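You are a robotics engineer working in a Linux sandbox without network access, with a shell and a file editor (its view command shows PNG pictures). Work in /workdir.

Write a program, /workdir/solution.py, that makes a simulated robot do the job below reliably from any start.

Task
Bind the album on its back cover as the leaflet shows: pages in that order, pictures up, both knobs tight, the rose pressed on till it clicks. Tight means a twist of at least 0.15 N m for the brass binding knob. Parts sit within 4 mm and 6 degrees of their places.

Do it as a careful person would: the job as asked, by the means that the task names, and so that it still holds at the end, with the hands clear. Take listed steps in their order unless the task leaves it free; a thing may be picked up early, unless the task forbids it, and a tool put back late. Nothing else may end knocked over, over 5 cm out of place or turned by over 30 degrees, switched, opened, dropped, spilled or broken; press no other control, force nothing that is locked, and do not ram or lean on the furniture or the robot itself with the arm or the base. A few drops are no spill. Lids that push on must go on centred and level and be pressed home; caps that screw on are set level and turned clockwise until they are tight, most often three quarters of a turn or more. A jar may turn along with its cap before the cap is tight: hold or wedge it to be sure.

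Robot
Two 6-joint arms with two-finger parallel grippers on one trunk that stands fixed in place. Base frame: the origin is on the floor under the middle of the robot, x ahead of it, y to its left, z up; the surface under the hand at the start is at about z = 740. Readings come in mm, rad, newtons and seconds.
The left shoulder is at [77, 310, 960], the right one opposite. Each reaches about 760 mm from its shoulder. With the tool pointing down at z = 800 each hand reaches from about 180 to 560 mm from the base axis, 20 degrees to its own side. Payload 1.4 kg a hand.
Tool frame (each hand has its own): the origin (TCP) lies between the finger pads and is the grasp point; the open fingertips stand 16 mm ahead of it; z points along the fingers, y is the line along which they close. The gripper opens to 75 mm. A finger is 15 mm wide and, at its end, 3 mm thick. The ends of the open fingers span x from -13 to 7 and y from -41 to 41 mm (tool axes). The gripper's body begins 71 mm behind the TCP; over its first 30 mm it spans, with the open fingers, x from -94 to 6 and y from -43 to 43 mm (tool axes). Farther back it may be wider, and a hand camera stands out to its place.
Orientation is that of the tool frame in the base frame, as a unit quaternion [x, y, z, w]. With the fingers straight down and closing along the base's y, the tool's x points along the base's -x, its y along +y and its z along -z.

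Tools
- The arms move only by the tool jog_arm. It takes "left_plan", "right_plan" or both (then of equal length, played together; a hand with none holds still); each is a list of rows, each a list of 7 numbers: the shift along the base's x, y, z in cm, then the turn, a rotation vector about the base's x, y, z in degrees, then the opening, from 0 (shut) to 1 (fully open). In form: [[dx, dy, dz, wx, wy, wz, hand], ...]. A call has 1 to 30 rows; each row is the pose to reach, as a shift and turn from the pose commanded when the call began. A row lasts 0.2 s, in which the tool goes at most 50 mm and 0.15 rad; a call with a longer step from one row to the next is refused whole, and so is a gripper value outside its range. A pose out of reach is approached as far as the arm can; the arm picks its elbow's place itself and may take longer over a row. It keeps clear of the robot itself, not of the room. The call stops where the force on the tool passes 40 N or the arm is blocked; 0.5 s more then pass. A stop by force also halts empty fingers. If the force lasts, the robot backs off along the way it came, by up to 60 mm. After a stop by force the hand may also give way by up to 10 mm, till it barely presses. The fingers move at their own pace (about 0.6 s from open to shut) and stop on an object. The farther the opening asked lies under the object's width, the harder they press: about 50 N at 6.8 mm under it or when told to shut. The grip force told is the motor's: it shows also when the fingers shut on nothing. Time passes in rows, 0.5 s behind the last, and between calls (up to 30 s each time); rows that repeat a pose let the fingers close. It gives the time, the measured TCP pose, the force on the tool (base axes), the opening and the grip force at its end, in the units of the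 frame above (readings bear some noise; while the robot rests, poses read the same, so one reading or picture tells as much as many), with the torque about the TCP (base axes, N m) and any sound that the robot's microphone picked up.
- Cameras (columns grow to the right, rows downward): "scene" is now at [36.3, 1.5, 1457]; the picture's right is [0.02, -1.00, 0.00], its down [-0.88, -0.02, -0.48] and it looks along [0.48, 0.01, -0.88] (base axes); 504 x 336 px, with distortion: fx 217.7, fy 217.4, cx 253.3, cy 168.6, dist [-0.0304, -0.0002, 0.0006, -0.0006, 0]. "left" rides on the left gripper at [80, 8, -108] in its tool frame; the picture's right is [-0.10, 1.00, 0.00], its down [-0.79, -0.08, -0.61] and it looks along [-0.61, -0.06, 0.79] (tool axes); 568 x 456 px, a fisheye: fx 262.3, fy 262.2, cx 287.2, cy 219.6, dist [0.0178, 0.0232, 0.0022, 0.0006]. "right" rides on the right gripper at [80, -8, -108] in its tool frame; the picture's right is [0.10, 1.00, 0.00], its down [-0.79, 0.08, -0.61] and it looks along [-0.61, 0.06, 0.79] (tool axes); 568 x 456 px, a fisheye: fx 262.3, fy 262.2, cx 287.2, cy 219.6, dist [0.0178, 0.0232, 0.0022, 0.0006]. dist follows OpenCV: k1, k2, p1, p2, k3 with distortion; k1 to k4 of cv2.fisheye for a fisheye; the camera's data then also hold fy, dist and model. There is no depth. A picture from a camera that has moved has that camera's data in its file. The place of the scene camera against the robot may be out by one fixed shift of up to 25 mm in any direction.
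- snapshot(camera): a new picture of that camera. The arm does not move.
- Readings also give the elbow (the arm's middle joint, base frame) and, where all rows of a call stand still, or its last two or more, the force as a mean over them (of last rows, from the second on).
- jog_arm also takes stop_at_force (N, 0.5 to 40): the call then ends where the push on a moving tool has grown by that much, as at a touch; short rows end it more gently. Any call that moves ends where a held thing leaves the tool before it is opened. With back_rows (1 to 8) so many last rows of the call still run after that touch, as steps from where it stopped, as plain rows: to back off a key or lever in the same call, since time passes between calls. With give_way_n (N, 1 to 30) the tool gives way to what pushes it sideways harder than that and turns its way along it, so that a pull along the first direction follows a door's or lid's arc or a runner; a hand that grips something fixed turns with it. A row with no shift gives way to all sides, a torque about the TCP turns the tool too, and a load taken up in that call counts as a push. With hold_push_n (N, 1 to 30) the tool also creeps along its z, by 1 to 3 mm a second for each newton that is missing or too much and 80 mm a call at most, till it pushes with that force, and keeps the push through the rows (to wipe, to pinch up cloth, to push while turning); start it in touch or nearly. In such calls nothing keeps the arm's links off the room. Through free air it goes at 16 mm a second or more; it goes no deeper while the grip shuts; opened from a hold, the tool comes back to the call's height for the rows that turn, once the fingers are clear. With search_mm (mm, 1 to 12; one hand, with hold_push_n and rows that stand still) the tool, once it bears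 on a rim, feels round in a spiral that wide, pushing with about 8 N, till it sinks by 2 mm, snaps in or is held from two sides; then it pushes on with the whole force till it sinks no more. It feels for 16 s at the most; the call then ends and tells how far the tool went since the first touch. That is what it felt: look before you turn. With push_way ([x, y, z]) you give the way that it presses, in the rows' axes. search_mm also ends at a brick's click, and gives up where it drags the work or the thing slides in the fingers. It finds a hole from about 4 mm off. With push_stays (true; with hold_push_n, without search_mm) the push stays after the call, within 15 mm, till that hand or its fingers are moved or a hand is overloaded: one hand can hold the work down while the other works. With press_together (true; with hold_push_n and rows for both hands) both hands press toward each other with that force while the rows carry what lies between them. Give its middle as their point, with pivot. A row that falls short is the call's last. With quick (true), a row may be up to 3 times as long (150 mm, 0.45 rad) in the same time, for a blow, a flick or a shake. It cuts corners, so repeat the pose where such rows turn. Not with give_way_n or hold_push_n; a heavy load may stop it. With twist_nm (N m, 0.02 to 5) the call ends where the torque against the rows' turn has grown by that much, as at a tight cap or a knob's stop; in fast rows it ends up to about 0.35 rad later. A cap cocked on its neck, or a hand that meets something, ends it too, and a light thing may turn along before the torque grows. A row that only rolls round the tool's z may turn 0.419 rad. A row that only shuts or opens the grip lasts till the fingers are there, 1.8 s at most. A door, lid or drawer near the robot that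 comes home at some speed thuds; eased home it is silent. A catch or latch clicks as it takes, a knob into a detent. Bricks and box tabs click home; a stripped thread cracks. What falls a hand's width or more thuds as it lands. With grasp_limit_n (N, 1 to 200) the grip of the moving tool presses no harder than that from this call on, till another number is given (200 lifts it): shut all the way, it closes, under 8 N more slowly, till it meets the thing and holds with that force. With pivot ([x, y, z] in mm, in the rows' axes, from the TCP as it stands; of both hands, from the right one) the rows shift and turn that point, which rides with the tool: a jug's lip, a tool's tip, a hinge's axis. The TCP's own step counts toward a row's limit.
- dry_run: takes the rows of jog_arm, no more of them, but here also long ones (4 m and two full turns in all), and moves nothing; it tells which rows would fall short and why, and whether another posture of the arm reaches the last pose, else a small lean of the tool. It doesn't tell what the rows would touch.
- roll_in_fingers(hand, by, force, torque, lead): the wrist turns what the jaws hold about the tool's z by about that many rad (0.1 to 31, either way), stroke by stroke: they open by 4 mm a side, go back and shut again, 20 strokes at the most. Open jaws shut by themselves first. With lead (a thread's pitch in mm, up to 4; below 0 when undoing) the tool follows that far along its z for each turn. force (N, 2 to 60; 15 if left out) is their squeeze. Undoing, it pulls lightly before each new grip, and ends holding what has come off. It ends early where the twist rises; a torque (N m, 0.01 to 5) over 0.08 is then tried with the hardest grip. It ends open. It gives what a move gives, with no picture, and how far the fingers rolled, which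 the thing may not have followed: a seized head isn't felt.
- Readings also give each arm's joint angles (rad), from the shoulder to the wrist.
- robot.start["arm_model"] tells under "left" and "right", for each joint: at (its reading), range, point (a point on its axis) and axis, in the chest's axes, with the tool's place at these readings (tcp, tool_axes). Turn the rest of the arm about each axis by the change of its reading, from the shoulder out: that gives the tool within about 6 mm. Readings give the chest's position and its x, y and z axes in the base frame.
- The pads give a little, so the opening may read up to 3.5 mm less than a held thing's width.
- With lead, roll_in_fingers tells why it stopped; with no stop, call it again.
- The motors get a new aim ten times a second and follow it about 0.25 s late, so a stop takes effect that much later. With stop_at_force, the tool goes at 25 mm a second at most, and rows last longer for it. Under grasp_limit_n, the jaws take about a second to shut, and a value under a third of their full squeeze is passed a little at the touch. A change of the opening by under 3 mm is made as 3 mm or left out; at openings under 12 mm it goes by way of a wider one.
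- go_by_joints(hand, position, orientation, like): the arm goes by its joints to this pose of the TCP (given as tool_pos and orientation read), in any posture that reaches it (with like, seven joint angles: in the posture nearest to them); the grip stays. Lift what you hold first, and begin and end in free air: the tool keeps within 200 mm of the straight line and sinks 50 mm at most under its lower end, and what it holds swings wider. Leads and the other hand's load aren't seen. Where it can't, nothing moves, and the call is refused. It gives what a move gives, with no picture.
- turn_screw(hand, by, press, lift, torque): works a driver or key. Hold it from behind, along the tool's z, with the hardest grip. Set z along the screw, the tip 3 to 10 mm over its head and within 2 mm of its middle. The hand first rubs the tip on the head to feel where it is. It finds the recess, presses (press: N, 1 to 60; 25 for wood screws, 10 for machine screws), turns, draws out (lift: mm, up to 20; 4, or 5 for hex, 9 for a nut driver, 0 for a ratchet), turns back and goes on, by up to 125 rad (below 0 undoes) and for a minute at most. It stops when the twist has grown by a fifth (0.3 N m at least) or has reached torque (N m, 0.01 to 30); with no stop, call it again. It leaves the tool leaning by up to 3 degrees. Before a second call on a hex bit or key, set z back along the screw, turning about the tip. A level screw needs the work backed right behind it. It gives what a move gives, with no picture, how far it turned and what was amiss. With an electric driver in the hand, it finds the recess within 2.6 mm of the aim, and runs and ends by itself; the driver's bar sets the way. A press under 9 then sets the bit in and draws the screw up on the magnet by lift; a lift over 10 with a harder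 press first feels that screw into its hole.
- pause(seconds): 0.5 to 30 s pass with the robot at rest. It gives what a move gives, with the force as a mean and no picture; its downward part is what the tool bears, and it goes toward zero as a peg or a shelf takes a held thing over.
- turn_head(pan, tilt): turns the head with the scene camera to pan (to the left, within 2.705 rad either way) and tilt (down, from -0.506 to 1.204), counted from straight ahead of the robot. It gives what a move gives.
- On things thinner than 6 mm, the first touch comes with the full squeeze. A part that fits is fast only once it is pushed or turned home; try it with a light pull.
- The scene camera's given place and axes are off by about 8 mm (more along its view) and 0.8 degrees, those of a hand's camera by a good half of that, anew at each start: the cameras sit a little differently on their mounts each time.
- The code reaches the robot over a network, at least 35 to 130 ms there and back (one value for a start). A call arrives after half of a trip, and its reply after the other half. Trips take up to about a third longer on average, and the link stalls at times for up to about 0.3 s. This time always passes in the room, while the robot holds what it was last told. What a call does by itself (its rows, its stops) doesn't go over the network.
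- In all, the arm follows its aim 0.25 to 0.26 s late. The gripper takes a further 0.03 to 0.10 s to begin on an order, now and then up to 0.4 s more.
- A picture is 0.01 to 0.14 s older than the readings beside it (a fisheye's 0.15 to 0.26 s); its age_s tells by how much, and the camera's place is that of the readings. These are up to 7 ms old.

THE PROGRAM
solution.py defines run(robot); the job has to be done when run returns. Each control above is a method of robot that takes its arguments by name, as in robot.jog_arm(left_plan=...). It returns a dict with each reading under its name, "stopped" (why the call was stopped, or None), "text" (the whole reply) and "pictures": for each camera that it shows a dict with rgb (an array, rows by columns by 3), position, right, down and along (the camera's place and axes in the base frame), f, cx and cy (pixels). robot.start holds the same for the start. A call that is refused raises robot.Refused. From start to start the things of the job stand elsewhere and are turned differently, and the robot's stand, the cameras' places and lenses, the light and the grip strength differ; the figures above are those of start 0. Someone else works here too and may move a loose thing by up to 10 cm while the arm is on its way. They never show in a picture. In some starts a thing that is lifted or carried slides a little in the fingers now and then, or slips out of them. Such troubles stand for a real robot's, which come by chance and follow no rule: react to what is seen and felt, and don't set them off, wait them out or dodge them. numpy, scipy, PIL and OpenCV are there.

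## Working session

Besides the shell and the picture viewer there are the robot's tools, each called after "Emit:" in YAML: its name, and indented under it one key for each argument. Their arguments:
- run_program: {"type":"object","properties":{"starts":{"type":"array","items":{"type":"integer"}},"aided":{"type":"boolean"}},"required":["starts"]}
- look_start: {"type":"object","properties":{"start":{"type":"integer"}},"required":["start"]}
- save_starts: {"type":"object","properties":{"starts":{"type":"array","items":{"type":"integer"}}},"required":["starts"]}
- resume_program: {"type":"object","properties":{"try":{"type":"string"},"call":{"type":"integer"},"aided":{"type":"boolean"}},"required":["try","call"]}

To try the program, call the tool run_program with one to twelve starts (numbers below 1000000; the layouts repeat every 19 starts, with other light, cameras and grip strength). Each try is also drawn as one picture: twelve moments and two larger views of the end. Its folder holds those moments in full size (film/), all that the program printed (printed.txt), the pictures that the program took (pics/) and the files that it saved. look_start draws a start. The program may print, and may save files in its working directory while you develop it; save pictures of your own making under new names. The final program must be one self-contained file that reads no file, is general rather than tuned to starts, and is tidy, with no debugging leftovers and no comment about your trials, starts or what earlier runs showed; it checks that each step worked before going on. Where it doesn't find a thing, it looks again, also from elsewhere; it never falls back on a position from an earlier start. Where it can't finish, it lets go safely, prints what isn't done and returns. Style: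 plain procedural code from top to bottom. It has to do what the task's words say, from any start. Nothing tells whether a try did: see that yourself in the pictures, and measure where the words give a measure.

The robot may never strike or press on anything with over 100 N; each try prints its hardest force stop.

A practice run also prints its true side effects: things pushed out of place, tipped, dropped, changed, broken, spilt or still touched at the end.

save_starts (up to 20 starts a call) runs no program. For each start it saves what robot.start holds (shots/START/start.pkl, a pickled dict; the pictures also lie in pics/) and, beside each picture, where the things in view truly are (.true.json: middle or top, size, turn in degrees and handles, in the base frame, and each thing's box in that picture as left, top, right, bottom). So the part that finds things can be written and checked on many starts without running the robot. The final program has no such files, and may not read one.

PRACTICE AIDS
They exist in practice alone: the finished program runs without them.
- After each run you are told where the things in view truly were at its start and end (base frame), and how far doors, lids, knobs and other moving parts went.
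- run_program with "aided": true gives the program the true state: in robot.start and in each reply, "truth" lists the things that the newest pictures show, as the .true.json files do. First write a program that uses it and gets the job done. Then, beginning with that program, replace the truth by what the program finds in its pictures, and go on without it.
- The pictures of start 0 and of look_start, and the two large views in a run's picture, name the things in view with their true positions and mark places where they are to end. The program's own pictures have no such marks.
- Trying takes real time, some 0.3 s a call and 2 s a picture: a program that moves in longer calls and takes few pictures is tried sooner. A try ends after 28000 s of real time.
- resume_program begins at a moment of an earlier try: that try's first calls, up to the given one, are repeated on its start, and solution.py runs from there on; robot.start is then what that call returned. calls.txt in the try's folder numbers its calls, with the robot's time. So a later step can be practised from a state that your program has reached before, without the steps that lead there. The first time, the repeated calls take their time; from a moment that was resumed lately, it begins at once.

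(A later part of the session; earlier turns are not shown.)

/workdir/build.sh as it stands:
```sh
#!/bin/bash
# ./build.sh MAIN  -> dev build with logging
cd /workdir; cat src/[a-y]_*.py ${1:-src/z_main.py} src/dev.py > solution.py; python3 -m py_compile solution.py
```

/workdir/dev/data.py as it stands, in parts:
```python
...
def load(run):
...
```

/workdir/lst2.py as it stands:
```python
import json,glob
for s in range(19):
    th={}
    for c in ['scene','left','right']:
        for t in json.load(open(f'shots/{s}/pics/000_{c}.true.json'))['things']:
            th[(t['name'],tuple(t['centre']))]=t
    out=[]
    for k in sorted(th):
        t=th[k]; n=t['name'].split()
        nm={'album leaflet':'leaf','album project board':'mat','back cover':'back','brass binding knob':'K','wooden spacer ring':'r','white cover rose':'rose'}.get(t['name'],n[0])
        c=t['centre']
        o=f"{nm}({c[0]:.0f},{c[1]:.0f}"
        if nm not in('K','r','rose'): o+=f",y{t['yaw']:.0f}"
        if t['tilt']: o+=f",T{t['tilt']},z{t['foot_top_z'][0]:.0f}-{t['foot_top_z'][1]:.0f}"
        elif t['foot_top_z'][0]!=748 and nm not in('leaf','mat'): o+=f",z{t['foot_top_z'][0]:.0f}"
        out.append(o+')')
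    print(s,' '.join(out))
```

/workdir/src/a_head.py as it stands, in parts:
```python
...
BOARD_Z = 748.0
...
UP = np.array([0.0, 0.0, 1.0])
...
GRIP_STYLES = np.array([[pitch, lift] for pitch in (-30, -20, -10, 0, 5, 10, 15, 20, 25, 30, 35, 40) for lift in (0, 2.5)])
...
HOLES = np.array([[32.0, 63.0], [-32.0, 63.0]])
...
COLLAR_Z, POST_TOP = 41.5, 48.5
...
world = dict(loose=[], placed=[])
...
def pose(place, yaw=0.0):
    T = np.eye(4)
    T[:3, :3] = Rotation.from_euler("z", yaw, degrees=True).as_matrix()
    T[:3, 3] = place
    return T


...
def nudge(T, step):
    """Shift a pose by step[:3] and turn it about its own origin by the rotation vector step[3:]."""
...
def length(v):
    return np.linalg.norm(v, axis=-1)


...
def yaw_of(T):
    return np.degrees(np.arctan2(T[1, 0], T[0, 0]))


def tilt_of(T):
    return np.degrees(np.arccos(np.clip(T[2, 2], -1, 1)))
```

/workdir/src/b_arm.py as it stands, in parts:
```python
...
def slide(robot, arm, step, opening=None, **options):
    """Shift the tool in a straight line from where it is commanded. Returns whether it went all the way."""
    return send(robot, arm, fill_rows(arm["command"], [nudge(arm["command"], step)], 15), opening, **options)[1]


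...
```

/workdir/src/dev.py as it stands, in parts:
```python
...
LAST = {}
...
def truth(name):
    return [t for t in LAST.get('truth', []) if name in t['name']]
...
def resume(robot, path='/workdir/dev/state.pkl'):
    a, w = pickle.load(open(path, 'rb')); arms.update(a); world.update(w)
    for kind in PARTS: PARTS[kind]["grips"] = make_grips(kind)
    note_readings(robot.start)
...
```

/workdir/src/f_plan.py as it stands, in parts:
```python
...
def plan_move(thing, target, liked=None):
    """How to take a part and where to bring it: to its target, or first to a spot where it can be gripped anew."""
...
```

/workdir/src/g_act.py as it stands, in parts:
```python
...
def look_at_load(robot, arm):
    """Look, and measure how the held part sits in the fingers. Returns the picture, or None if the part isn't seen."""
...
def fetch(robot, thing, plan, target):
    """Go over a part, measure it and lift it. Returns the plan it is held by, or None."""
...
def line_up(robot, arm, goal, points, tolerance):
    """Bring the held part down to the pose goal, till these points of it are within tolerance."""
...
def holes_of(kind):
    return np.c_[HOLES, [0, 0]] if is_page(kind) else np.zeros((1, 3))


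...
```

```bash
cd /workdir; cat src/g_act.py src/z_main.py src/dev.py; cat dev/state.py dev/replay.py dev/data.py
```

```text
# ---------------------------------------------------------------- taking and setting down

def remove(things, thing):
    things[:] = [other for other in things if other is not thing]


def look_at_load(robot, arm):
    """Look, and measure how the held part sits in the fingers. Returns the picture, or None if the part isn't seen."""
    pic, thing = look(robot, arm), arm["load"]
    T = pic["tool"] @ thing["in_hand"]
    doubt = [3, 3, 1, 3, 3, 3] if is_page(thing["kind"]) else [2, 2, 0.1, 0.5, 0.5, 0.01]
    T, share = fit_pose([pic], T, thing["kind"], doubt, (5, 3, 2, 2))
    trace("load", thing["kind"], gap(inverse(pic["tool"]) @ T, thing["in_hand"]) * [1, 1, 1, 57.3, 57.3, 57.3], share, pic["score"], level=3)
    if share < 0.35:
        return None
    thing.update(pose=T, seen_in_hand=inverse(pic["tool"]) @ T)
    return pic


def fetch(robot, thing, plan, target):
    """Go over a part, measure it and lift it. Returns the plan it is held by, or None."""
    kind = thing["kind"]
    for _ in range(3):
        arm, key = plan["arm"], plan["key"]
        tool = grip_frame(thing) @ plan["grip"]
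        thing["failed"] = thing.get("failed", []) + [key]
        if not travel(robot, arm, nudge(tool, 40 * UP), open_width(kind, plan["grip"])):
            return None
        pic = look(robot, arm)
        if not measure_loose([pic], thing, 4):
            notice_parts([pic], middle_of(thing)[:2], np.array([200, 200]))
            return None
        thing["failed"].pop()
        plan = plan_move(thing, target, key)
        if plan is None:
            return None
        if plan["key"] == key:
            break
    else:
        return None
    tool = grip_frame(thing) @ plan["grip"]
    command = command_for(arm, nudge(tool, 6 * UP - LAG))
    come_down(robot, arm, command, [0, 0, 16])
    pic = look(robot, arm)
    measure_loose([pic], thing, 2)
    tool = grip_frame(thing) @ plan["grip"]
    miss = gap(nudge(tool, 6 * UP), pic["tool"])
    trace("grip miss", miss * [1, 1, 1, 57.3, 57.3, 57.3], arm["force"], level=2)
    slide(robot, arm, miss - np.r_[6 * UP, 0, 0, 0])
    trace("at grip", gap(true_tool(arm), tool) * [1, 1, 1, 57.3, 57.3, 57.3], arm["force"], level=2)
    set_fingers(robot, arm, 0)
    pic = look(robot, arm)
    trace("shut", gap(pic["tool"], tool) * [1, 1, 1, 57.3, 57.3, 57.3], arm["force"], arm["width"], level=2)
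    if abs(arm["width"] - grip_width(kind, plan["grip"]) + 1.5) > 4:
        thing["failed"].append(key)
        set_fingers(robot, arm, open_width(kind, plan["grip"]))
        slide(robot, arm, 40 * UP)
        return None
    T = fit_pose([pic], thing["pose"], kind, [2, 2, 0.02, 0.02, 0.02, 3], (5, 3, 2, 2))[0]
    thing["in_hand"] = inverse(pic["tool"]) @ T
    arm["load"] = thing
    remove(world["loose"], thing)
    slide(robot, arm, 20 * UP)
    look_at_load(robot, arm)
    return plan


def let_go(robot, arm, plan):
    thing, arm["load"] = arm["load"], None
    set_fingers(robot, arm, open_width(thing["kind"], plan["grip"]))
    slide(robot, arm, 45 * UP)
    return thing


def put_down(robot, arm, plan):
    thing = arm["load"]
    tool = plan["goal"] @ inverse(thing["in_hand"])
    travel(robot, arm, nudge(tool, 25 * UP))
    look_at_load(robot, arm)
    come_down(robot, arm, command_for(arm, nudge(tool, -LAG)), [0, 0, 16])
    let_go(robot, arm, plan)
    thing.update(pose=plan["goal"], failed=[])
    world["loose"].append(thing)


def line_up(robot, arm, goal, points, tolerance):
    """Bring the held part down to the pose goal, till these points of it are within tolerance."""
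    thing = arm["load"]
    if not travel(robot, arm, nudge(goal @ inverse(thing["in_hand"]), 18 * UP)) or not look_at_load(robot, arm):
        return False
    command = command_for(arm, nudge(goal @ inverse(thing["seen_in_hand"]), -LAG))
    for count in range(8):
        come_down(robot, arm, command, apply(thing["in_hand"], points.mean(0)))
        pic = look_at_load(robot, arm)
        if not pic:
            return False
        miss = apply(goal, points) - apply(thing["pose"], points)
        trace("miss", miss.ravel(), tilt_of(thing["pose"]), arm["force"], level=2)
        if length(miss[:, :2]).max() < tolerance + 0.1 * count and miss[:, 2].max() < 2.5 and tilt_of(thing["pose"]) < 1.5:
            break
        command = nudge(command, gap(goal @ inverse(thing["seen_in_hand"]), pic["tool"]) / (1.2 + count / 2))
    return True


def holes_of(kind):
    return np.c_[HOLES, [0, 0]] if is_page(kind) else np.zeros((1, 3))


def peck_past_collar(robot, arm, goal):
    """Ease the held part over the tips and collars. Where it catches, lift it and try where the posts now seem to be."""
    thing = arm["load"]
    holes, bore = holes_of(thing["kind"]), PARTS[thing["kind"]]["hole"]
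    middle = apply(goal, holes).mean(0)
    offsets = plane_points([-4, -4], [4.1, 4.1], 0, 0.2)[..., :2]
    belief = np.exp(-0.5 * (length(offsets) / 0.7) ** 2)
    command = nudge(arm["command"], UP * (BOARD_Z - apply(thing["pose"], holes)[:, 2].mean()))
    level, caught = POST_TOP, False
    for _ in range(30):
        rows = [nudge(command, UP * (level + rise)) for rise in (8.5, 8.5, 2, -4.5)]
        send(robot, arm, fill_rows(arm["command"], rows if caught else rows[-1:]))
        if not look_at_load(robot, arm):
            return False
        now = apply(thing["pose"], holes)
        height, miss = now[:, 2].max() - BOARD_Z, (now.mean(0) - middle)[:2]
        trace("peck", level, height, miss, wrap(yaw_of(thing["pose"]) - yaw_of(goal)), tilt_of(thing["pose"]), arm["force"], level=2)
        if height < COLLAR_Z - 2:
            return True
        caught = height > level - 2
        level = POST_TOP if height > POST_TOP - 2 else COLLAR_Z
        on_tip = 0.5 + 0.48 * np.tanh((length(offsets - miss) - bore + TIP_RADIUS) / 0.4)
        on_collar = 0.5 + 0.4 * np.tanh((length(offsets - miss) - bore + COLLAR_RADIUS) / 0.4)
        belief = belief * (on_tip if level == POST_TOP else (1 - on_tip) * (on_collar if caught else 1))
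        if caught:
            aim = offsets[np.unravel_index(blur(belief, 2).argmax(), belief.shape)]
            turn = np.radians(wrap(yaw_of(goal) - yaw_of(thing["pose"]))) * UP * is_page(thing["kind"])
            shift = np.r_[aim - miss, 0] + np.cross(turn, command[:3, 3] - middle)
            command = nudge(command, 0.7 * np.r_[shift, turn])
    return False


def thread_on(robot, arm, plan):
    """Slip the held page or ring over its posts and lower it onto the stack."""
    thing, goal = arm["load"], plan["goal"]
    kind = thing["kind"]
    over = nudge(goal, UP * (BOARD_Z + POST_TOP + 3 - goal[2, 3]))
    if not line_up(robot, arm, over, holes_of(kind), 0.8) or not peck_past_collar(robot, arm, goal):
        return False
    slide(robot, arm, UP * (goal[2, 3] - 0.5 - thing["pose"][2, 3]))
    look_at_load(robot, arm)
    trace("down", (apply(thing["pose"], holes_of(kind)) - apply(goal, holes_of(kind))).ravel(), tilt_of(thing["pose"]), arm["force"], level=2)
    let_go(robot, arm, plan)
    pic = look(robot, arm)
    T, share = fit_pose([pic], goal, kind, [2, 2, 2, 2, 2, 2] if is_page(kind) else [2, 2, .02, .02, .02, .02], (4, 3, 2, 2))
    trace("placed", kind, gap(T, goal) * [1, 1, 1, 57.3, 57.3, 57.3], share)
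    thing["pose"] = goal
    world["placed"].append(thing)
    measure_album([pic])
    return True


def measure_album(pics):
    T, share = fit_pose(pics, world["album"], "album", [1, 1, 0.02, 0.02, 0.02, 0.6], (4, 3, 2, 2))
    trace("album", T[:2, 3] - world["jig"], yaw_of(T), share, level=2)
    if share > 0.5:
        world["album"] = T


# ---------------------------------------------------------------- the job

def steps():
    z = COVER_SLAB
    for page in ("red page", "teal page", "yellow page"):
        yield page, [0, 0, z]
        z += PARTS[page]["slab"]
        for hole in HOLES:
            yield "ring", [*hole, z]
        z += PARTS["ring"]["height"]
    yield "front cover", [0, 0, z]


def do_step(robot, kind, place):
    for _ in range(5):
        target = world["album"] @ pose(place)
        options = [(plan_move(thing, target), thing) for thing in world["loose"] if thing["kind"] == kind]
        options = [option for option in options if option[0]]
        if not options:
            return False
        plan, thing = min(options, key=lambda option: option[0]["cost"])
        trace("STEP", kind, plan["arm"]["hand"], GRIP_STYLES[plan["key"][2]], plan["cost"], plan["relay"], thing["pose"][:3, 3])
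        plan = fetch(robot, thing, plan, target)
        if plan is None:
            continue
        if plan["relay"]:
            put_down(robot, plan["arm"], plan)
        else:
            return thread_on(robot, plan["arm"], plan)
    return False


def run(robot):
    for kind in PARTS:
        PARTS[kind]["grips"] = make_grips(kind)
    for hand in SIDE:
        set_up_arm(robot.start, hand)
    for arm in arms.values():
        park(robot, arm)
    if not find_back_cover(robot):
        return
    pics = []
    for arm in arms.values():
        pics += calibrate(robot, arm)
        world.setdefault("album", pose([*world["jig"], BOARD_Z]))
        pics += survey(robot, arm)
    measure_album([pic for pic in pics if pic["located"]])
    notice_parts(pics, world["board"], np.array([280, 560]))
    trace([t["kind"] for t in world["loose"]])
    for kind, place in steps():
        if not do_step(robot, kind, place):
            print("failed at", kind)
            return
    for arm in arms.values():
        park(robot, arm)
# ---- development only
import pickle, time
np.set_printoptions(precision=2, suppress=True, linewidth=220)
LOG = []
LAST = {}
VERBOSE = 0
TRACE = []
def trace(*a, level=1):
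    a = ['[%d %.0fs]' % (len(LOG), LAST.get('t', 0)), *[round(float(x), 2) if isinstance(x, (float, np.floating)) else x for x in a]]
    TRACE.append(' '.join(map(str, a)))
    if level <= VERBOSE: print(*a, flush=True)
class Logged:
    def __init__(self, robot):
        self.r = robot; self.start = robot.start; self.Refused = robot.Refused; LAST.update(robot.start)
    def __getattr__(self, name):
        def call(**k):
            try: r = getattr(self.r, name)(**k)
            except self.r.Refused as e:
                LOG.append((name, k, 'refused ' + str(e))); trace('REFUSED', name, e); raise
            LOG.append((name, k, r)); LAST.update(r)
            if r.get('stopped'): trace('STOPPED', r['stopped'][:90], level=0 if 'left the' in r['stopped'] else 1)
            for ln in r['text'].split('\n'):
                if name != 'dry_run' and any(w in ln for w in ('out of reach', 'sound', 'heard', 'micro')): trace('TEXT', ln[:200])
            return r
        return call
def truth(name):
    return [t for t in LAST.get('truth', []) if name in t['name']]
_run = run
def run(robot):
    t0 = time.process_time()
    try: _run(Logged(robot))
    finally:
        trace('cpu', time.process_time() - t0)
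        if not getattr(robot, 'is_replay', False) is True: 
            pickle.dump((robot.start, LOG), open('log.pkl', 'wb')); open('trace.txt', 'w').write('\n'.join(TRACE) + '\n')
def resume(robot, path='/workdir/dev/state.pkl'):
    a, w = pickle.load(open(path, 'rb')); arms.update(a); world.update(w)
    for kind in PARTS: PARTS[kind]["grips"] = make_grips(kind)
    note_readings(robot.start)
D6 = np.array([1, 1, 1, 57.3, 57.3, 57.3])
"""python3 dev/state.py RUN CALL -> dev/state.pkl with arms/world of that run at that call"""
import sys,pickle,io,contextlib
sys.path.insert(0,'/workdir/dev')
from replay import *
def state(run,call,keep=None):
    def patch(m):
        if keep is not None:
            f=m.look
            def look(robot,arm):
                p=f(robot,arm); p['call']=len(m.LOG); p['load']=dict(arm['load']) if arm['load'] else None; p['width']=arm['width']; keep.append(p); return p
            m.look=look
    with contextlib.redirect_stdout(io.StringIO()):
        m,r=replay(run,call,f'/workdir/runs/{run}/solution.py',patch)
    return m
if __name__=='__main__':
    m=state(sys.argv[1],int(sys.argv[2]))
    pickle.dump((m.arms,m.world),open('/workdir/dev/state.pkl','wb'))
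    print({h:(a['load'] or {}).get('kind') for h,a in m.arms.items()},[t['kind'] for t in m.world['placed']])
import pickle, runpy, types, sys, numpy as np
class Done(BaseException): pass
class Replay:
    is_replay=True
    class Refused(Exception): pass
    def __init__(s,run,stop=None):
        s.start,s.log=pickle.load(open(f'/workdir/runs/{run}/log.pkl','rb')); s.i=0; s.stop=stop
    def __getattr__(s,name):
        def call(**k):
            if s.i>=len(s.log) or s.i==s.stop: raise Done()
            n,kk,r=s.log[s.i]
            if n!=name: print('diverged at',s.i,n,name); raise Done()
            s.i+=1
            if isinstance(r,str): raise s.Refused(r)
            return r
        return call
def module(path='/workdir/solution.py'):
    m=types.ModuleType('sol'); exec(compile(open(path).read(),path,'exec'),m.__dict__); return m
def replay(run,stop=None,path='/workdir/solution.py',patch=None):
    m=module(path); r=Replay(run,stop)
    if patch: patch(m)
    try: m.run(r)
    except Done: pass
    return m,r
import sys,pickle,json,numpy as np,cv2
sys.path.insert(0,'/workdir/dev')
from replay import module
np.set_printoptions(precision=2,suppress=True,linewidth=200)
def load(run):
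    pics,world=pickle.load(open(f'/workdir/dev/pics_{run}.pkl','rb'))
    for p in pics:
        p['colour']=p['rgb'].astype(np.float32); p['grey']=p['colour']@np.array([.3,.55,.15],np.float32)
    s=int(run.split('start')[1])%19
    th={}
    for c in ['scene','left','right']:
        for t in json.load(open(f'/workdir/shots/{s}/pics/000_{c}.true.json'))['things']: th[(t['name'],tuple(t['centre']))]=t
    th=list(th.values())
    mat=[t for t in th if 'board' in t['name']][0]
    off=np.r_[world['board']-mat['centre'][:2],0]
    for t in th: t['centre']=np.array(t['centre'])+off
    return pics,world,th
def show(im,name='a'):
    cv2.imwrite(f'/workdir/pics/{name}.png',np.clip(im,0,255).astype(np.uint8)[...,::-1] if im.ndim==3 else np.clip(im,0,255).astype(np.uint8))
def tile(ims,cols):
    H=max(i.shape[0] for i in ims);W=max(i.shape[1] for i in ims)
    out=np.zeros((H*((len(ims)+cols-1)//cols),W*cols,3),np.float32)
    for k,i in enumerate(ims):
        if i.ndim==2: i=np.dstack([i]*3)
        out[k//cols*H:k//cols*H+i.shape[0],k%cols*W:k%cols*W+i.shape[1]]=i
    return out
def setup(m,run):
    pics,w,th=load(run)
    m.world.update(jig=w['jig'],board=w['board'],album=m.pose([*w['jig'],748]),loose=[],placed=[])
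    for p in pics: p['edges']=m.blur(np.sqrt(p['colour']+2),0.6)@m.EDGE_CHANNELS
    return pics,th
KEY={'red page':'red','teal page':'teal','yellow page':'yellow','front cover':'purple','ring':'ring','knob':'knob','rose':'rose'}
def true_of(m,th,t):
    return min([x for x in th if KEY[t['kind']] in x['name'] and 'shirt' not in x['name'] and 'glove' not in x['name']],key=lambda x:m.length(x['centre']-m.middle_of(t)))
def overlay(m,p,T,kind,P=None,h=40,z=4,image=None):
    c=m.project(p,T[:3,3]+[0,0,6] if P is None else P); u,v=np.clip(np.round(c).astype(int),h,[567-h,455-h])
    im=cv2.resize((p['colour'] if image is None else image)[v-h:v+h,u-h:u+h],None,fx=z,fy=z,interpolation=cv2.INTER_CUBIC)
    for q in m.visible_outline(p,T,kind)[1]:
        x,y=((q-[u-h,v-h]+0.5)*z-0.5).round().astype(int); cv2.circle(im,(int(x),int(y)),1,(0,255,255),-1)
    return im
```

```bash
cd /workdir; ls runs/014_start11 runs/014_start11/film; tail -5 runs/014_start11/calls.txt; tail -30 runs/014_start11/trace.txt; python3 - <<'E'
import json
th={}
for c in ['scene','left','right']:
    for t in json.load(open(f'shots/11/pics/000_{c}.true.json'))['things']: th[(t['name'],tuple(t['centre']))]=t
for t in th.values(): print({k:v for k,v in t.items() if k!='box'})
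E
```

```text
runs/014_start11:
calls.txt
film
film.png
log.pkl
pics
printed.txt
solution.py
trace.txt

runs/014_start11/film:
00_0s.png
01_22s.png
02_42s.png
03_69s.png
04_97s.png
05_123s.png
06_146s.png
07_186s.png
08_236s.png
09_290s.png
10_344s.png
11_422s.png
322 414.2 s jog_arm
323 415.6 s jog_arm
324 415.8 s snapshot
325 420.1 s jog_arm
326 421.9 s jog_arm
[291 381s] peck 41.5 41.66 [1.2  0.51] 0.09 0.26 [-0.2  0.3  5.1]
[293 383s] load ring [ 0.34  0.54 -0.1   0.03  0.03 -0.01] 0.69 49.67
[293 383s] peck 41.5 39.04 [0.78 0.97] 0.09 0.22 [ 0.3  0.1 -0.1]
[295 384s] load ring [ 0.24 -0.64 -0.06 -0.01  0.01  0.  ] 0.84 49.01
[295 384s] down [ 0.53 -0.07 -0.56] 0.23 [ 0.7 -0.2  0.2]
[298 387s] placed ring [-0.01  0.35  0.   -0.    0.    0.  ] 0.87
[298 387s] album [0.42 0.3 ] 0.57 0.92
[298 387s] STEP front cover left [20.  0.] 3.98 False [405. -72. 748.]
[300 391s] measured front cover [406.8  -70.83 747.42] 0.06 0.35 0.96
[302 394s] measured front cover [406.95 -70.83 747.42] 0.06 0.23 0.95
[302 394s] grip miss [-0.71  0.87 -2.59  0.51  0.34 -0.14] [ 0.5 -0.8  0. ]
[303 395s] at grip [-0.38  1.48 -0.27  0.21  0.2  -0.3 ] [-1.6  1.7 -0.9]
[305 397s] shut [ 0.61 -0.04  0.52 -0.04  0.25 -0.13] [-0.73  0.76  0.43] 49.0
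[307 398s] load front cover [ 0.7  -0.62 -0.94 -0.35  0.27 -0.09] 0.98 35.21
[309 402s] load front cover [ 0.69 -0.41 -0.82 -0.17  0.36 -0.14] 0.94 39.98
[311 404s] load front cover [ 0.92 -0.38 -0.91 -0.19  0.18 -0.1 ] 0.89 40.13
[311 404s] miss [1.15 1.83 0.84 1.15 1.89 1.28] 0.38 [ 0.8  0.2 -1. ]
[313 406s] load front cover [ 0.95 -0.34 -0.94 -0.03  0.27 -0.11] 0.89 37.16
[313 406s] miss [-1.18  0.06 -1.6  -1.19  0.18 -1.64] 0.28 [0.  0.4 0. ]
[315 409s] load front cover [ 0.96 -0.39 -0.96 -0.15  0.25 -0.1 ] 0.94 40.43
[315 409s] miss [ 0.05 -0.23 -0.44  0.05 -0.28 -0.42] 0.06 [ 0.7 -1.  -0.4]
[317 410s] load front cover [ 0.93 -0.43 -0.95 -0.11  0.1   0.05] 0.93 43.39
[317 410s] peck 48.5 41.86 [-0.78  0.73] -0.19 0.23 [-1.8  0.  -0.2]
[319 411s] load front cover [ 1.2  -0.35 -1.13 -0.09  0.14  0.03] 0.81 46.9
[319 411s] peck 41.5 36.07 [-0.45  0.52] -0.17 0.13 [ 1.2 -2.1  1. ]
[321 413s] load front cover [ 1.24 -0.4  -1.16 -0.06  0.14  0.04] 0.77 44.07
[321 413s] down [-0.46  0.4  -0.97 -0.47  0.6  -0.94] 0.1 [-1.7  0.6  0.7]
[324 416s] placed front cover [-0.16  0.04 -0.85  0.18  0.43 -0.14] 0.96
[324 416s] album [0.32 0.21] 0.67 0.84
[326 422s] cpu 45.71
{'name': 'red album page', 'centre': [545.0, -70.0, 753.0], 'size': [152.0, 108.0, 11.0], 'yaw': -90.0, 'tilt': 0, 'foot_top_z': [748.0, 759.0]}
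{'name': 'wooden spacer ring', 'centre': [335.0, 125.0, 752.0], 'size': [18.0, 18.0, 8.0], 'yaw': -53.0, 'tilt': 0, 'foot_top_z': [748.0, 756.0]}
{'name': 'wooden spacer ring', 'centre': [394.0, 249.0, 752.0], 'size': [18.0, 18.0, 8.0], 'yaw': 126.0, 'tilt': 0, 'foot_top_z': [748.0, 756.0]}
{'name': 'teal album page', 'centre': [395.0, 370.0, 753.0], 'size': [152.0, 108.0, 11.0], 'yaw': -90.0, 'tilt': 0, 'foot_top_z': [748.0, 759.0]}
{'name': 'wooden spacer ring', 'centre': [349.0, 222.0, 752.0], 'size': [18.0, 18.0, 8.0], 'yaw': 14.0, 'tilt': 0, 'foot_top_z': [748.0, 756.0]}
{'name': 'wooden spacer ring', 'centre': [367.0, 35.0, 752.0], 'size': [18.0, 18.0, 8.0], 'yaw': 33.0, 'tilt': 0, 'foot_top_z': [748.0, 756.0]}
{'name': 'yellow album page', 'centre': [545.0, 370.0, 753.0], 'size': [152.0, 108.0, 11.0], 'yaw': -90.0, 'tilt': 0, 'foot_top_z': [748.0, 759.0]}
{'name': 'wooden spacer ring', 'centre': [496.0, 35.0, 752.0], 'size': [18.0, 18.0, 8.0], 'yaw': 91.0, 'tilt': 0, 'foot_top_z': [748.0, 756.0]}
{'name': 'wooden spacer ring', 'centre': [434.0, 257.0, 752.0], 'size': [18.0, 18.0, 8.0], 'yaw': 111.0, 'tilt': 0, 'foot_top_z': [748.0, 756.0]}
{'name': 'purple front cover', 'centre': [395.0, -70.0, 757.0], 'size': [160.0, 115.0, 18.0], 'yaw': -90.0, 'tilt': 0, 'foot_top_z': [748.0, 766.0]}
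{'name': 'brass binding knob', 'centre': [406.0, 551.0, 754.0], 'size': [25.0, 25.0, 12.0], 'yaw': 85.0, 'tilt': 0, 'foot_top_z': [748.0, 760.0]}
{'name': 'brass binding knob', 'centre': [487.0, 553.0, 754.0], 'size': [25.0, 25.0, 12.0], 'yaw': -86.0, 'tilt': 0, 'foot_top_z': [748.0, 760.0]}
{'name': 'white cover rose', 'centre': [408.0, -200.0, 758.0], 'size': [35.0, 35.0, 20.0], 'yaw': -83.0, 'tilt': 0, 'foot_top_z': [748.0, 767.0]}
{'name': 'album project board', 'centre': [455.0, 150.0, 746.0], 'size': [840.0, 340.0, 12.0], 'yaw': -90.0, 'tilt': 0, 'foot_top_z': [740.0, 752.0]}
{'name': 'back cover', 'centre': [500.0, 150.0, 772.0], 'size': [160.0, 115.0, 49.0], 'yaw': -90.0, 'tilt': 0, 'foot_top_z': [748.0, 797.0]}
```

```bash
cd /workdir; python3 dev/state.py 014_start11 326; cat dev/main_probe.py; cat dev/t22.py; python3 lst2.py | head -80
```

```text
{'left': None, 'right': None} ['red page', 'ring', 'ring', 'teal page', 'ring', 'ring', 'yellow page', 'ring', 'ring', 'front cover']
def run(robot):
    resume(robot)
    arm = arms['right']
    for place, yaw, pitch, op in (((447, 0, 900), -7, 10, 75), ((447, 0, 870), -7, 10, 75), ((447, 0, 840), -7, 10, 75), ((447, 0, 900), -7, 0, 75), ((447, 0, 900), -7, 25, 75), ((400, -40, 900), 0, 0, 75), ((350, -150, 900), 14, 0, 75), ((447, 0, 900), -7, 10, 75), ((447, 0, 900), -7, 10, 0)):
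        if not travel(robot, arm, hand_pose(place, yaw, pitch), op): print('no'); continue
        pic = hand_picture(robot, arm)
        bare = board_pixels(pic, arm, pic["pose"])
        pic["pose"] = search_grid_attitude(pic, arm, pic["pose"], bare, 4)
        pl, match = back_cover_match(pic, world["jig"], 60, 1.0)
        pic["pose"] = nudge(pic["pose"], np.r_[world["jig"] - pl, 0])
        pic["pose"], score = fit_grid(pic, arm, pic["pose"], bare, GRID_PRIOR / 10)
        print(arm['q'], gap(pic['pose'] @ inverse(arm['mount']), pic['read']) * D6, '%.2f %.0f' % (match, score), world['jig'] - pl)
from data import *
import time
m=module()
def layout(s):
    th={}
    for c in ['scene','left','right']:
        for t in json.load(open(f'/workdir/shots/{s}/pics/000_{c}.true.json'))['things']: th[(t['name'],tuple(t['centre']))]=t
    th=list(th.values()); back=[t for t in th if t['name']=='back cover'][0]
    jig=np.array(back['centre'][:2]); loose=[]
    m.world.update(jig=jig,board=jig+m.BOARD_FROM_JIG,album=m.pose([*jig,748]),placed=[],loose=loose)
    for k,w in KEY.items():
        for t in th:
            if w in t['name'] and any(x in t['name'] for x in('album page','front cover','spacer','knob','rose')):
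                c=np.array(t['centre'])
                T=m.pose([*c[:2],748],t['yaw']+90) if m.is_page(k) else m.rest_pose(k,c[:2])
                if k=='rose':
                    T=m.pose(c-[0,0,10])
                    if t['tilt']: T=m.nudge(m.pose(c),[0,0,0,np.radians(45),0,0])@m.pose([0,0,-10])
                loose.append(dict(kind=k,pose=T))
    st=pickle.load(open(f'/workdir/shots/{s}/start.pkl','rb'))
    for h in m.SIDE: m.set_up_arm(st,h)
for k in m.PARTS: m.PARTS[k]['grips']=m.make_grips(k)
def steps():
    z=4
    for k in ('red page','teal page','yellow page'):
        yield k,[0,0,z]
        for h in m.HOLES: yield 'ring',[*h,z+3]
        z+=11
    yield 'front cover',[0,0,z]
    for h in m.HOLES: yield 'knob',[*h,z+4]
    yield 'rose',[0,-25,z+12]
if __name__=='__main__':
  for s in range(19):
    layout(s); out=[]; t0=time.time()
    for k,p in steps():
        target=m.world['album']@m.pose(p); o=k[:2]
        for n in range(3):
            plans=[(m.plan_move(t,target),t) for t in m.world['loose'] if t['kind']==k]
            plans=[x for x in plans if x[0]]
            if not plans: o+=':NONE'; break
            pl,t=min(plans,key=lambda x:x[0]['cost'])
            o+=':%s%d/%.0f'%(pl['arm']['hand'][0].upper(),m.GRIP_STYLES[pl['key'][2]][0],pl['cost'])
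            t['pose']=pl['goal']
            if not pl['relay']: break
        else: o+='LOOP'
        if plans: m.world['loose']=[x for x in m.world['loose'] if x is not t]; m.world['placed'].append(t)
        out.append(o)
    print(s,' '.join(out),'%.0fs'%(time.time()-t0))
0 leaf(712,6,y-81) mat(405,0,y-90) back(450,0,y-90) K(366,337) K(461,128) purple(343,-303,y180) red(378,-162,y-2) teal(345,220,y-90) rose(566,-268) r(299,-16) r(309,115) r(318,345) r(418,111) r(526,177) r(543,111) yellow(583,377,y39,T5,z740-765)
1 leaf(706,-49,y-88) mat(405,0,y-90) back(450,0,y-90) K(490,402) K(539,96) purple(338,-273,y76) red(495,-220,y-90) teal(345,220,y-90) rose(508,-393) r(306,-131) r(309,101) r(360,-95) r(366,-39) r(396,326) r(549,-44) yellow(495,220,y-90)
2 leaf(732,-103,y-92) mat(455,0,y-90) back(500,0,y-90) K(440,404) K(598,93) purple(396,-249,y-91) red(545,-220,y-90) teal(395,220,y-90) rose(557,-419) r(341,-70) r(376,119) r(396,-141) r(425,-363) r(429,339) r(453,114) yellow(602,407,y-97)
3 mat(455,0,y-90) back(500,0,y-90) K(511,376) K(588,351) purple(401,-294,y-96) red(545,-220,y-90) teal(396,307,y-97) rose(558,-353) r(323,73) r(333,-177) r(351,-86) r(398,62) r(419,-81) r(596,-37) yellow(545,220,y-90)
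4 mat(455,0,y-90) back(500,0,y-90) K(534,418) K(564,147) purple(395,-220,y-90) red(558,-178,y-90) teal(395,220,y-90) rose(392,-364) r(329,-39) r(341,106) r(347,10) r(422,107) r(446,-104) r(480,-227) yellow(635,317,y77,T6,z740-765)
5 leaf(642,102,y-89) mat(355,100,y-90) back(400,100,y-90) K(438,527,T27,z738-764) K(524,503) purple(280,-94,y-87) red(492,-206,y-95) teal(295,320,y-90) rose(468,-335,T45,z729-775) r(245,56) r(252,192) r(311,80) r(380,-63) r(381,-279) r(479,203) yellow(445,320,y-90)
6 leaf(726,-32,y-90) mat(455,50,y-90) back(500,50,y-90) K(513,415) K(621,406) purple(432,-359,y-40) red(545,-170,y-90) teal(395,270,y-90) rose(592,-279) r(352,-121) r(382,72) r(401,-204) r(402,142) r(430,-138) r(594,149) yellow(545,270,y-90)
7 leaf(653,146,y-96) mat(355,150,y-90) back(400,150,y-90) K(473,538) K(531,579,T22,z739-761) purple(295,-70,y-90) red(507,-173,y92) teal(295,370,y-90) rose(411,-244) r(224,146) r(245,263) r(262,63) r(298,186) r(300,246) r(480,208) yellow(445,370,y-90)
8 leaf(664,185,y-97) mat(355,150,y-90) back(400,150,y-90) K(445,547) K(499,549) purple(295,-70,y-90) red(445,-70,y-90) teal(295,370,y-90) rose(399,-284,z740) r(263,209) r(281,48) r(295,259) r(299,144) r(338,485) r(427,263) yellow(445,370,y-90)
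9 leaf(720,91,y-96) mat(405,50,y-90) back(450,50,y-90) K(403,166) K(475,162) purple(335,-254,y92) red(574,-269,y-89) teal(345,270,y-90) rose(535,-112) r(307,4) r(340,-60) r(342,58) r(442,402) r(461,-75) r(535,45) yellow(483,281,y77)
10 leaf(706,69,y-95) mat(405,100,y-90) back(450,100,y-90) K(464,438) K(589,362,z740) purple(345,-120,y-90) red(495,-120,y-90) teal(345,320,y-90) rose(499,-314) r(309,10) r(363,475) r(367,76) r(377,207) r(391,-10) r(497,-6) yellow(495,320,y-90)
11 mat(455,150,y-90) back(500,150,y-90) K(406,551) K(487,553) purple(395,-70,y-90) red(545,-70,y-90) teal(395,370,y-90) rose(408,-200) r(335,125) r(349,222) r(367,35) r(394,249) r(434,257) r(496,35) yellow(545,370,y-90)
12 leaf(701,109,y-97) mat(405,200,y-90) back(450,200,y-90) K(342,554) K(581,462,T30,z738-765) purple(342,14,y95) red(495,-20,y-90) teal(345,420,y-90) rose(518,-188) r(291,189) r(303,-102) r(310,309) r(332,201) r(507,86) r(545,267) yellow(495,420,y-90)
13 leaf(700,109,y-85) mat(405,100,y-90) back(450,100,y-90) K(400,451) K(633,371,z740) purple(356,-129,y86) red(566,-284,y92) teal(348,340,y91) rose(414,-252) r(305,57) r(339,188) r(344,144) r(349,89) r(395,-17) r(542,104) yellow(495,320,y-90)
14 leaf(658,11,y-88) mat(355,50,y-90) back(400,50,y-90) K(279,152) K(498,427) purple(295,-170,y-90) red(445,-170,y-90) teal(303,296,y-107) rose(410,-344) r(286,12) r(302,-52) r(310,94) r(323,156) r(358,154) r(495,1) yellow(445,270,y-90)
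15 mat(505,50,y-90) back(550,50,y-90) K(417,143) K(508,163) purple(445,-211,y-74) red(595,-170,y-90) teal(433,339,y-75) rose(591,-336) r(388,-58) r(411,225) r(424,78) r(465,53) r(548,180) r(649,115) yellow(643,371,y12)
16 leaf(690,118,y-86) mat(405,100,y-90) back(450,100,y-90) K(300,287) K(383,245) purple(347,-204,y-77) red(495,-120,y-90) teal(329,396,y83) rose(463,-332,z740) r(273,82) r(274,8) r(278,-57) r(325,-13) r(328,190) r(354,57) yellow(495,320,y-90)
17 leaf(655,57,y-95) mat(355,50,y-90) back(400,50,y-90) K(300,389) K(319,468) purple(295,-170,y-90) red(513,-305,y57) teal(295,270,y-90) rose(351,-340) r(224,-59) r(269,163) r(346,163) r(395,-151) r(447,161) r(471,-56) yellow(445,270,y-90)
18 mat(405,0,y-90) back(450,0,y-90) K(530,384) K(539,340) purple(352,-269,y104) red(551,-283,y178) teal(345,220,y-90) rose(529,-435,T45,z729-775) r(294,119) r(309,-107) r(345,320) r(407,108) r(445,118) r(446,-113) yellow(495,220,y-90)
```

View /workdir/runs/014_start11/film.png

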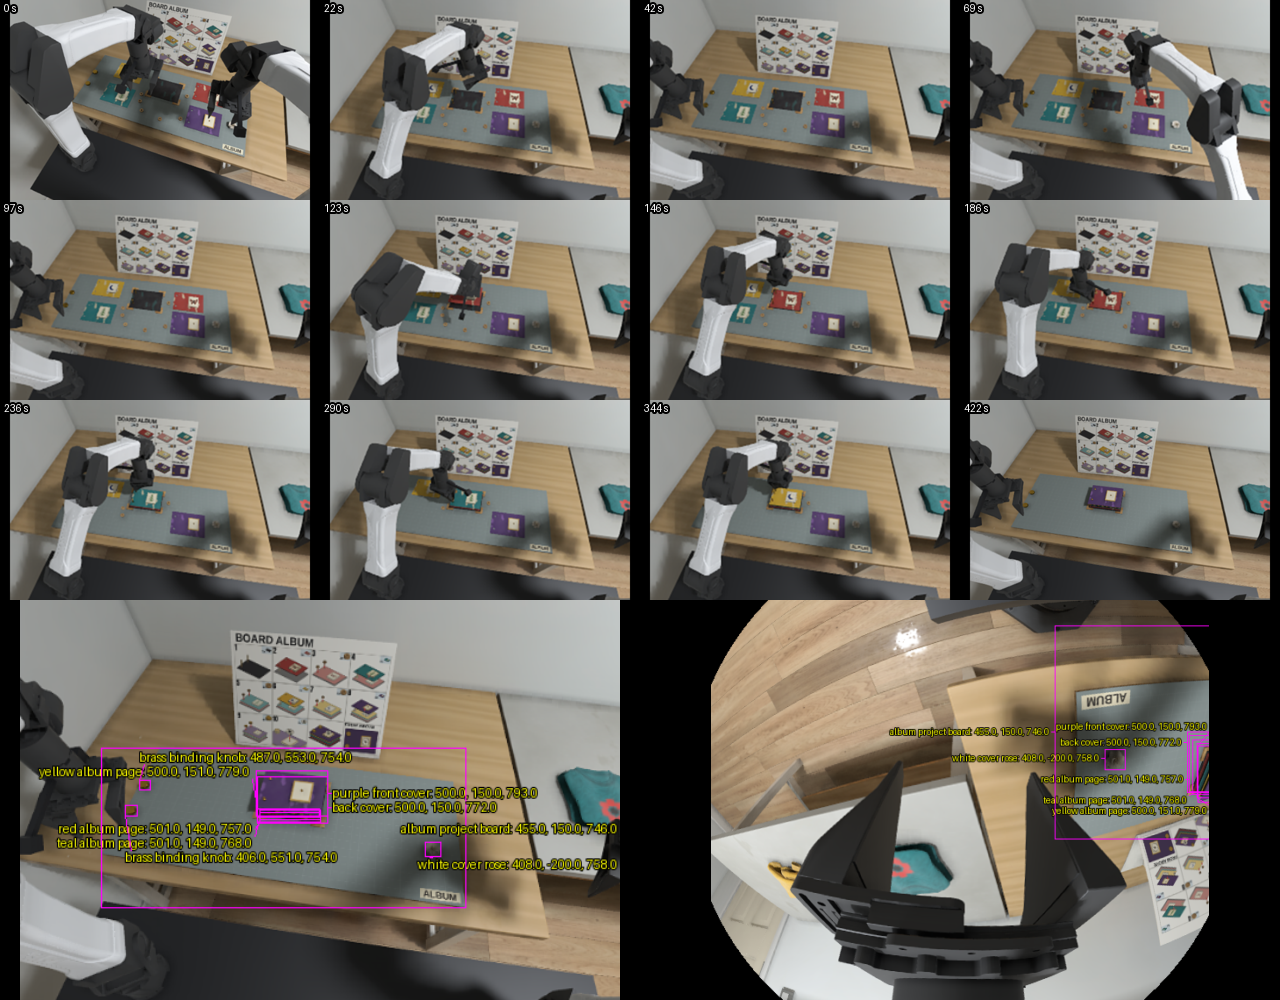

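```bash
cd /workdir; cat > dev/main_probe.py <<'E'
def tk(name, near):
    ts = truth(name)
    if not ts: return None
    t = min(ts, key=lambda t: length(np.array(t['centre']) - near))
    return np.array(t['centre']), t['yaw'], t['tilt']
def run(robot):
    global VERBOSE
    resume(robot)
    VERBOSE = 2
    kind = 'knob'
    target = world['album'] @ pose([*HOLES[1], 41])
    options = [(plan_move(thing, target), thing) for thing in world["loose"] if thing["kind"] == kind]
    plan, thing = min([o for o in options if o[0]], key=lambda option: option[0]["cost"])
    print(plan['arm']['hand'], GRIP_STYLES[plan['key'][2]], plan['cost'], plan['relay'])
    plan = fetch(robot, thing, plan, target)
    arm = plan['arm']; goal = plan['goal']
    over = nudge(goal, UP * (BOARD_Z + POST_TOP + 3 - goal[2, 3]))
    line_up(robot, arm, over, holes_of(kind), 0.6)
    print('truth', tk('knob', goal[:3, 3]), 'goal', goal[:3, 3], yaw_of(goal))
    for k in range(4):
        slide(robot, arm, -3 * UP)
        look_at_load(robot, arm)
        print(thing['pose'][:3, 3] - goal[:3, 3], tilt_of(thing['pose']), arm['force'], arm['moment'], tk('knob', goal[:3, 3]))
    print(LAST['truth'])
E
./build.sh dev/main_probe.py
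```

```text
(no output)
```

Emit:
resume_program:
  try: "014_start11"
  call: 326
  aided: true

```text
start 11: the program ran to its end; ended at 446 s after 23 calls; force stops 0; side effects: album knob1 is still touched; picture: runs/016_start11/film.png
truly, at the start (base frame, mm): red album page middle [545.0, -70.0, 753.0], turned -90.0 degrees; wooden spacer ring middle [335.0, 125.0, 752.0], turned -53.0 degrees; wooden spacer ring middle [394.0, 249.0, 752.0], turned 126.0 degrees; teal album page middle [395.0, 370.0, 753.0], turned -90.0 degrees; wooden spacer ring middle [349.0, 222.0, 752.0], turned 14.0 degrees; wooden spacer ring middle [367.0, 35.0, 752.0], turned 33.0 degrees; yellow album page middle [545.0, 370.0, 753.0], turned -90.0 degrees; wooden spacer ring middle [496.0, 35.0, 752.0], turned 91.0 degrees; wooden spacer ring middle [434.0, 257.0, 752.0], turned 111.0 degrees; purple front cover middle [395.0, -70.0, 757.0], turned -90.0 degrees; brass binding knob middle [406.0, 551.0, 754.0], turned 85.0 degrees; brass binding knob middle [487.0, 553.0, 754.0], turned -86.0 degrees; white cover rose middle [408.0, -200.0, 758.0], turned -83.0 degrees; album project board middle [455.0, 150.0, 746.0], turned -90.0 degrees; back cover middle [500.0, 150.0, 772.0], turned -90.0 degrees
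truly, at the end (base frame, mm): red album page middle [501.0, 150.0, 757.0], turned -90.0 degrees; teal album page middle [501.0, 149.0, 768.0], turned -90.0 degrees; yellow album page middle [500.0, 151.0, 779.0], turned -90.0 degrees; purple front cover middle [500.0, 150.0, 793.0], turned -90.0 degrees; brass binding knob middle [467.0, 213.0, 801.0], turned 55.0 degrees; white cover rose middle [408.0, -200.0, 758.0], turned -83.0 degrees; back cover middle [500.0, 150.0, 772.0], turned -90.0 degrees; album project board middle [455.0, 150.0, 746.0], turned -90.0 degrees; album leaflet middle [771.0, 147.0, 873.0], turned -89.0 degrees
5.0, 0)
[-0.61  0.73  5.7 ] 0.22949170079469988 [-0.8 -0.9  4. ] [-0.03  0.03 -0.01] (array([467., 213., 801.]), 55.0, 0)
[{'name': 'red album page', 'centre': [501.0, 150.0, 757.0], 'size': [152.0, 108.0, 11.0], 'yaw': -90.0, 'tilt': 0, 'foot_top_z': [752.0, 763.0]}, {'name': 'wooden spacer ring', 'centre': [532.0, 213.0, 759.0], 'size': [18.0, 18.0, 8.0], 'yaw': -163.0, 'tilt': 0, 'foot_top_z': [755.0, 763.0]}, {'name': 'wooden spacer ring', 'centre': [467.0, 213.0, 770.0], 'size': [18.0, 18.0, 8.0], 'yaw': -171.0, 'tilt': 0, 'foot_top_z': [766.0, 774.0]}, {'name': 'teal album page', 'centre': [501.0, 149.0, 768.0], 'size': [152.0, 108.0, 11.0], 'yaw': -90.0, 'tilt': 0, 'foot_top_z': [763.0, 774.0]}, {'name': 'wooden spacer ring', 'centre': [468.0, 213.0, 759.0], 'size': [18.0, 18.0, 8.0], 'yaw': 97.0, 'tilt': 0, 'foot_top_z': [755.0, 763.0]}, {'name': 'wooden spacer ring', 'centre': [531.0, 214.0, 770.0], 'size': [18.0, 18.0, 8.0], 'yaw': -129.0, 'tilt': 0, 'foot_top_z': [766.0, 774.0]}, {'name': 'yellow album page', 'centre': [500.0, 151.0, 779.0], 'size': [152.0, 108.0, 11.0], 'yaw': -90.0, 'tilt': 0, 'foot_top_z': [773.0, 784.0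]}, {'name': 'wooden spacer ring', 'centre': [467.0, 213.0, 781.0], 'size': [18.0, 18.0, 8.0], 'yaw': 173.0, 'tilt': 0, 'foot_top_z': [777.0, 785.0]}, {'name': 'wooden spacer ring', 'centre': [531.0, 214.0, 781.0], 'size': [18.0, 18.0, 8.0], 'yaw': -81.0, 'tilt': 0, 'foot_top_z': [777.0, 785.0]}, {'name': 'purple front cover', 'centre': [500.0, 150.0, 793.0], 'size': [160.0, 115.0, 18.0], 'yaw': -90.0, 'tilt': 0, 'foot_top_z': [784.0, 803.0]}, {'name': 'brass binding knob', 'centre': [467.0, 213.0, 801.0], 'size': [25.0, 25.0, 12.0], 'yaw': 55.0, 'tilt': 0, 'foot_top_z': [795.0, 807.0]}, {'name': 'brass binding knob', 'centre': [487.0, 553.0, 754.0], 'size': [25.0, 25.0, 12.0], 'yaw': -86.0, 'tilt': 0, 'foot_top_z': [748.0, 760.0]}, {'name': 'white cover rose', 'centre': [408.0, -200.0, 758.0], 'size': [35.0, 35.0, 20.0], 'yaw': -83.0, 'tilt': 0, 'foot_top_z': [748.0, 767.0]}, {'name': 'back cover', 'centre': [500.0, 150.0, 772.0], 'size': [160.0, 115.0, 49.0], 'yaw': -90.0, 'tilt': 0, 'foot_top_z': [748.0, 797.0]}, {'name': 'album project board', 'centre': [455.0, 150.0, 746.0], 'size': [840.0, 340.0, 12.0], 'yaw': -90.0, 'tilt': 0, 'foot_top_z': [740.0, 752.0]}, {'name': 'album leaflet', 'centre': [771.0, 147.0, 873.0], 'size': [420.0, 193.0, 265.0], 'yaw': -89.0, 'tilt': 0, 'foot_top_z': [740.0, 1005.0]}]
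[23 446s] cpu 3.85
```

```bash
cd /workdir; cut -c1-250 runs/016_start11/printed.txt | head -30; ls runs/016_start11/pics; cat runs/016_start11/calls.txt | tail -5; cat dev/sheet.py
```

```text
left [5. 0.] 0.19010670285106837 False
[2 425s] measured knob [416.86 550.02 748.  ] -0.0 0.0 0.98
[4 428s] measured knob [416.93 550.23 748.  ] 0.0 0.0 0.98
[4 428s] grip miss [-2.75 -0.87 -0.58 -0.41  0.33 -0.35] [ 0.9 -1.   1.1]
[5 429s] at grip [-0.2  -0.31 -0.88 -0.08  0.04  0.  ] [-1.6 -1.   1.1]
[7 430s] shut [-0.03 -1.42 -1.89 -0.33  0.03 -0.03] [0.3  0.06 0.13] 23.8
[13 438s] miss [-1.75  1.96 -0.65] 0.22 [-0.4  0.5  0.6]
[15 441s] miss [-0.26 -0.58 -1.4 ] 0.38 [-2.3  0.2  0.3]
truth (array([468., 213., 806.]), 55.0, 0) goal [478.6  211.83 788.97] -29.326985711746563
[-0.75  0.63  8.21] 0.2249580429897696 [ 0.7 -0.3  0. ] [-0.01  0.   -0.01] (array([467., 213., 803.]), 55.0, 0)
[-0.7   0.67  5.81] 0.24421837648413172 [-0.2 -0.3  3.1] [-0.04 -0.02 -0.03] (array([467., 213., 801.]), 55.0, 0)
[-0.59  0.72  5.74] 0.20233610884915465 [ 0.4 -0.2  3. ] [-0.03  0.02  0.02] (array([467., 213., 801.]), 55.0, 0)
[-0.61  0.73  5.7 ] 0.22949170079469988 [-0.8 -0.9  4. ] [-0.03  0.03 -0.01] (array([467., 213., 801.]), 55.0, 0)
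[{'name': 'red album page', 'centre': [501.0, 150.0, 757.0], 'size': [152.0, 108.0, 11.0], 'yaw': -90.0, 'tilt': 0, 'foot_top_z': [752.0, 763.0]}, {'name': 'wooden spacer ring', 'centre': [532.0, 213.0, 759.0], 'size': [18.0, 18.0, 8.0], 'yaw': -163.
[23 446s] cpu 3.85
368_left.json
368_left.png
371_left.json
371_left.png
374_left.json
374_left.png
376_left.json
376_left.png
378_left.json
378_left.png
380_left.json
380_left.png
382_left.json
382_left.png
384_left.json
384_left.png
386_left.json
386_left.png
388_left.json
388_left.png
390_left.json
390_left.png
345 443.8 s snapshot
346 445.0 s jog_arm
347 445.1 s snapshot
348 446.3 s jog_arm
349 446.4 s snapshot
import sys
from PIL import Image, ImageDraw
# usage: sheet.py out cols scale [crop=l,t,r,b] files...
out,cols,sc=sys.argv[1],int(sys.argv[2]),float(sys.argv[3])
fs=sys.argv[4:]; crop=None
if fs[0].startswith('crop='): crop=tuple(int(x) for x in fs[0][5:].split(',')); fs=fs[1:]
ims=[]
for f in fs:
    im=Image.open(f).convert('RGB')
    if crop: im=im.crop(crop)
    im=im.resize((int(im.width*sc),int(im.height*sc)),Image.BICUBIC)
    ImageDraw.Draw(im).text((3,3),f.split('/')[-1][:-4],fill=(255,255,0))
    ims.append(im)
W=max(i.width for i in ims);H=max(i.height for i in ims)
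sh=Image.new('RGB',(W*cols,H*((len(ims)+cols-1)//cols)))
for i,im in enumerate(ims): sh.paste(im,((i%cols)*W,(i//cols)*H))
sh.save(out)
```

```bash
cd /workdir; python3 dev/sheet.py pics/a.png 3 2.2 crop=190,150,390,330 runs/016_start11/pics/{368,371,374,378,382,390}_left.png
```

```text
(no output)
```

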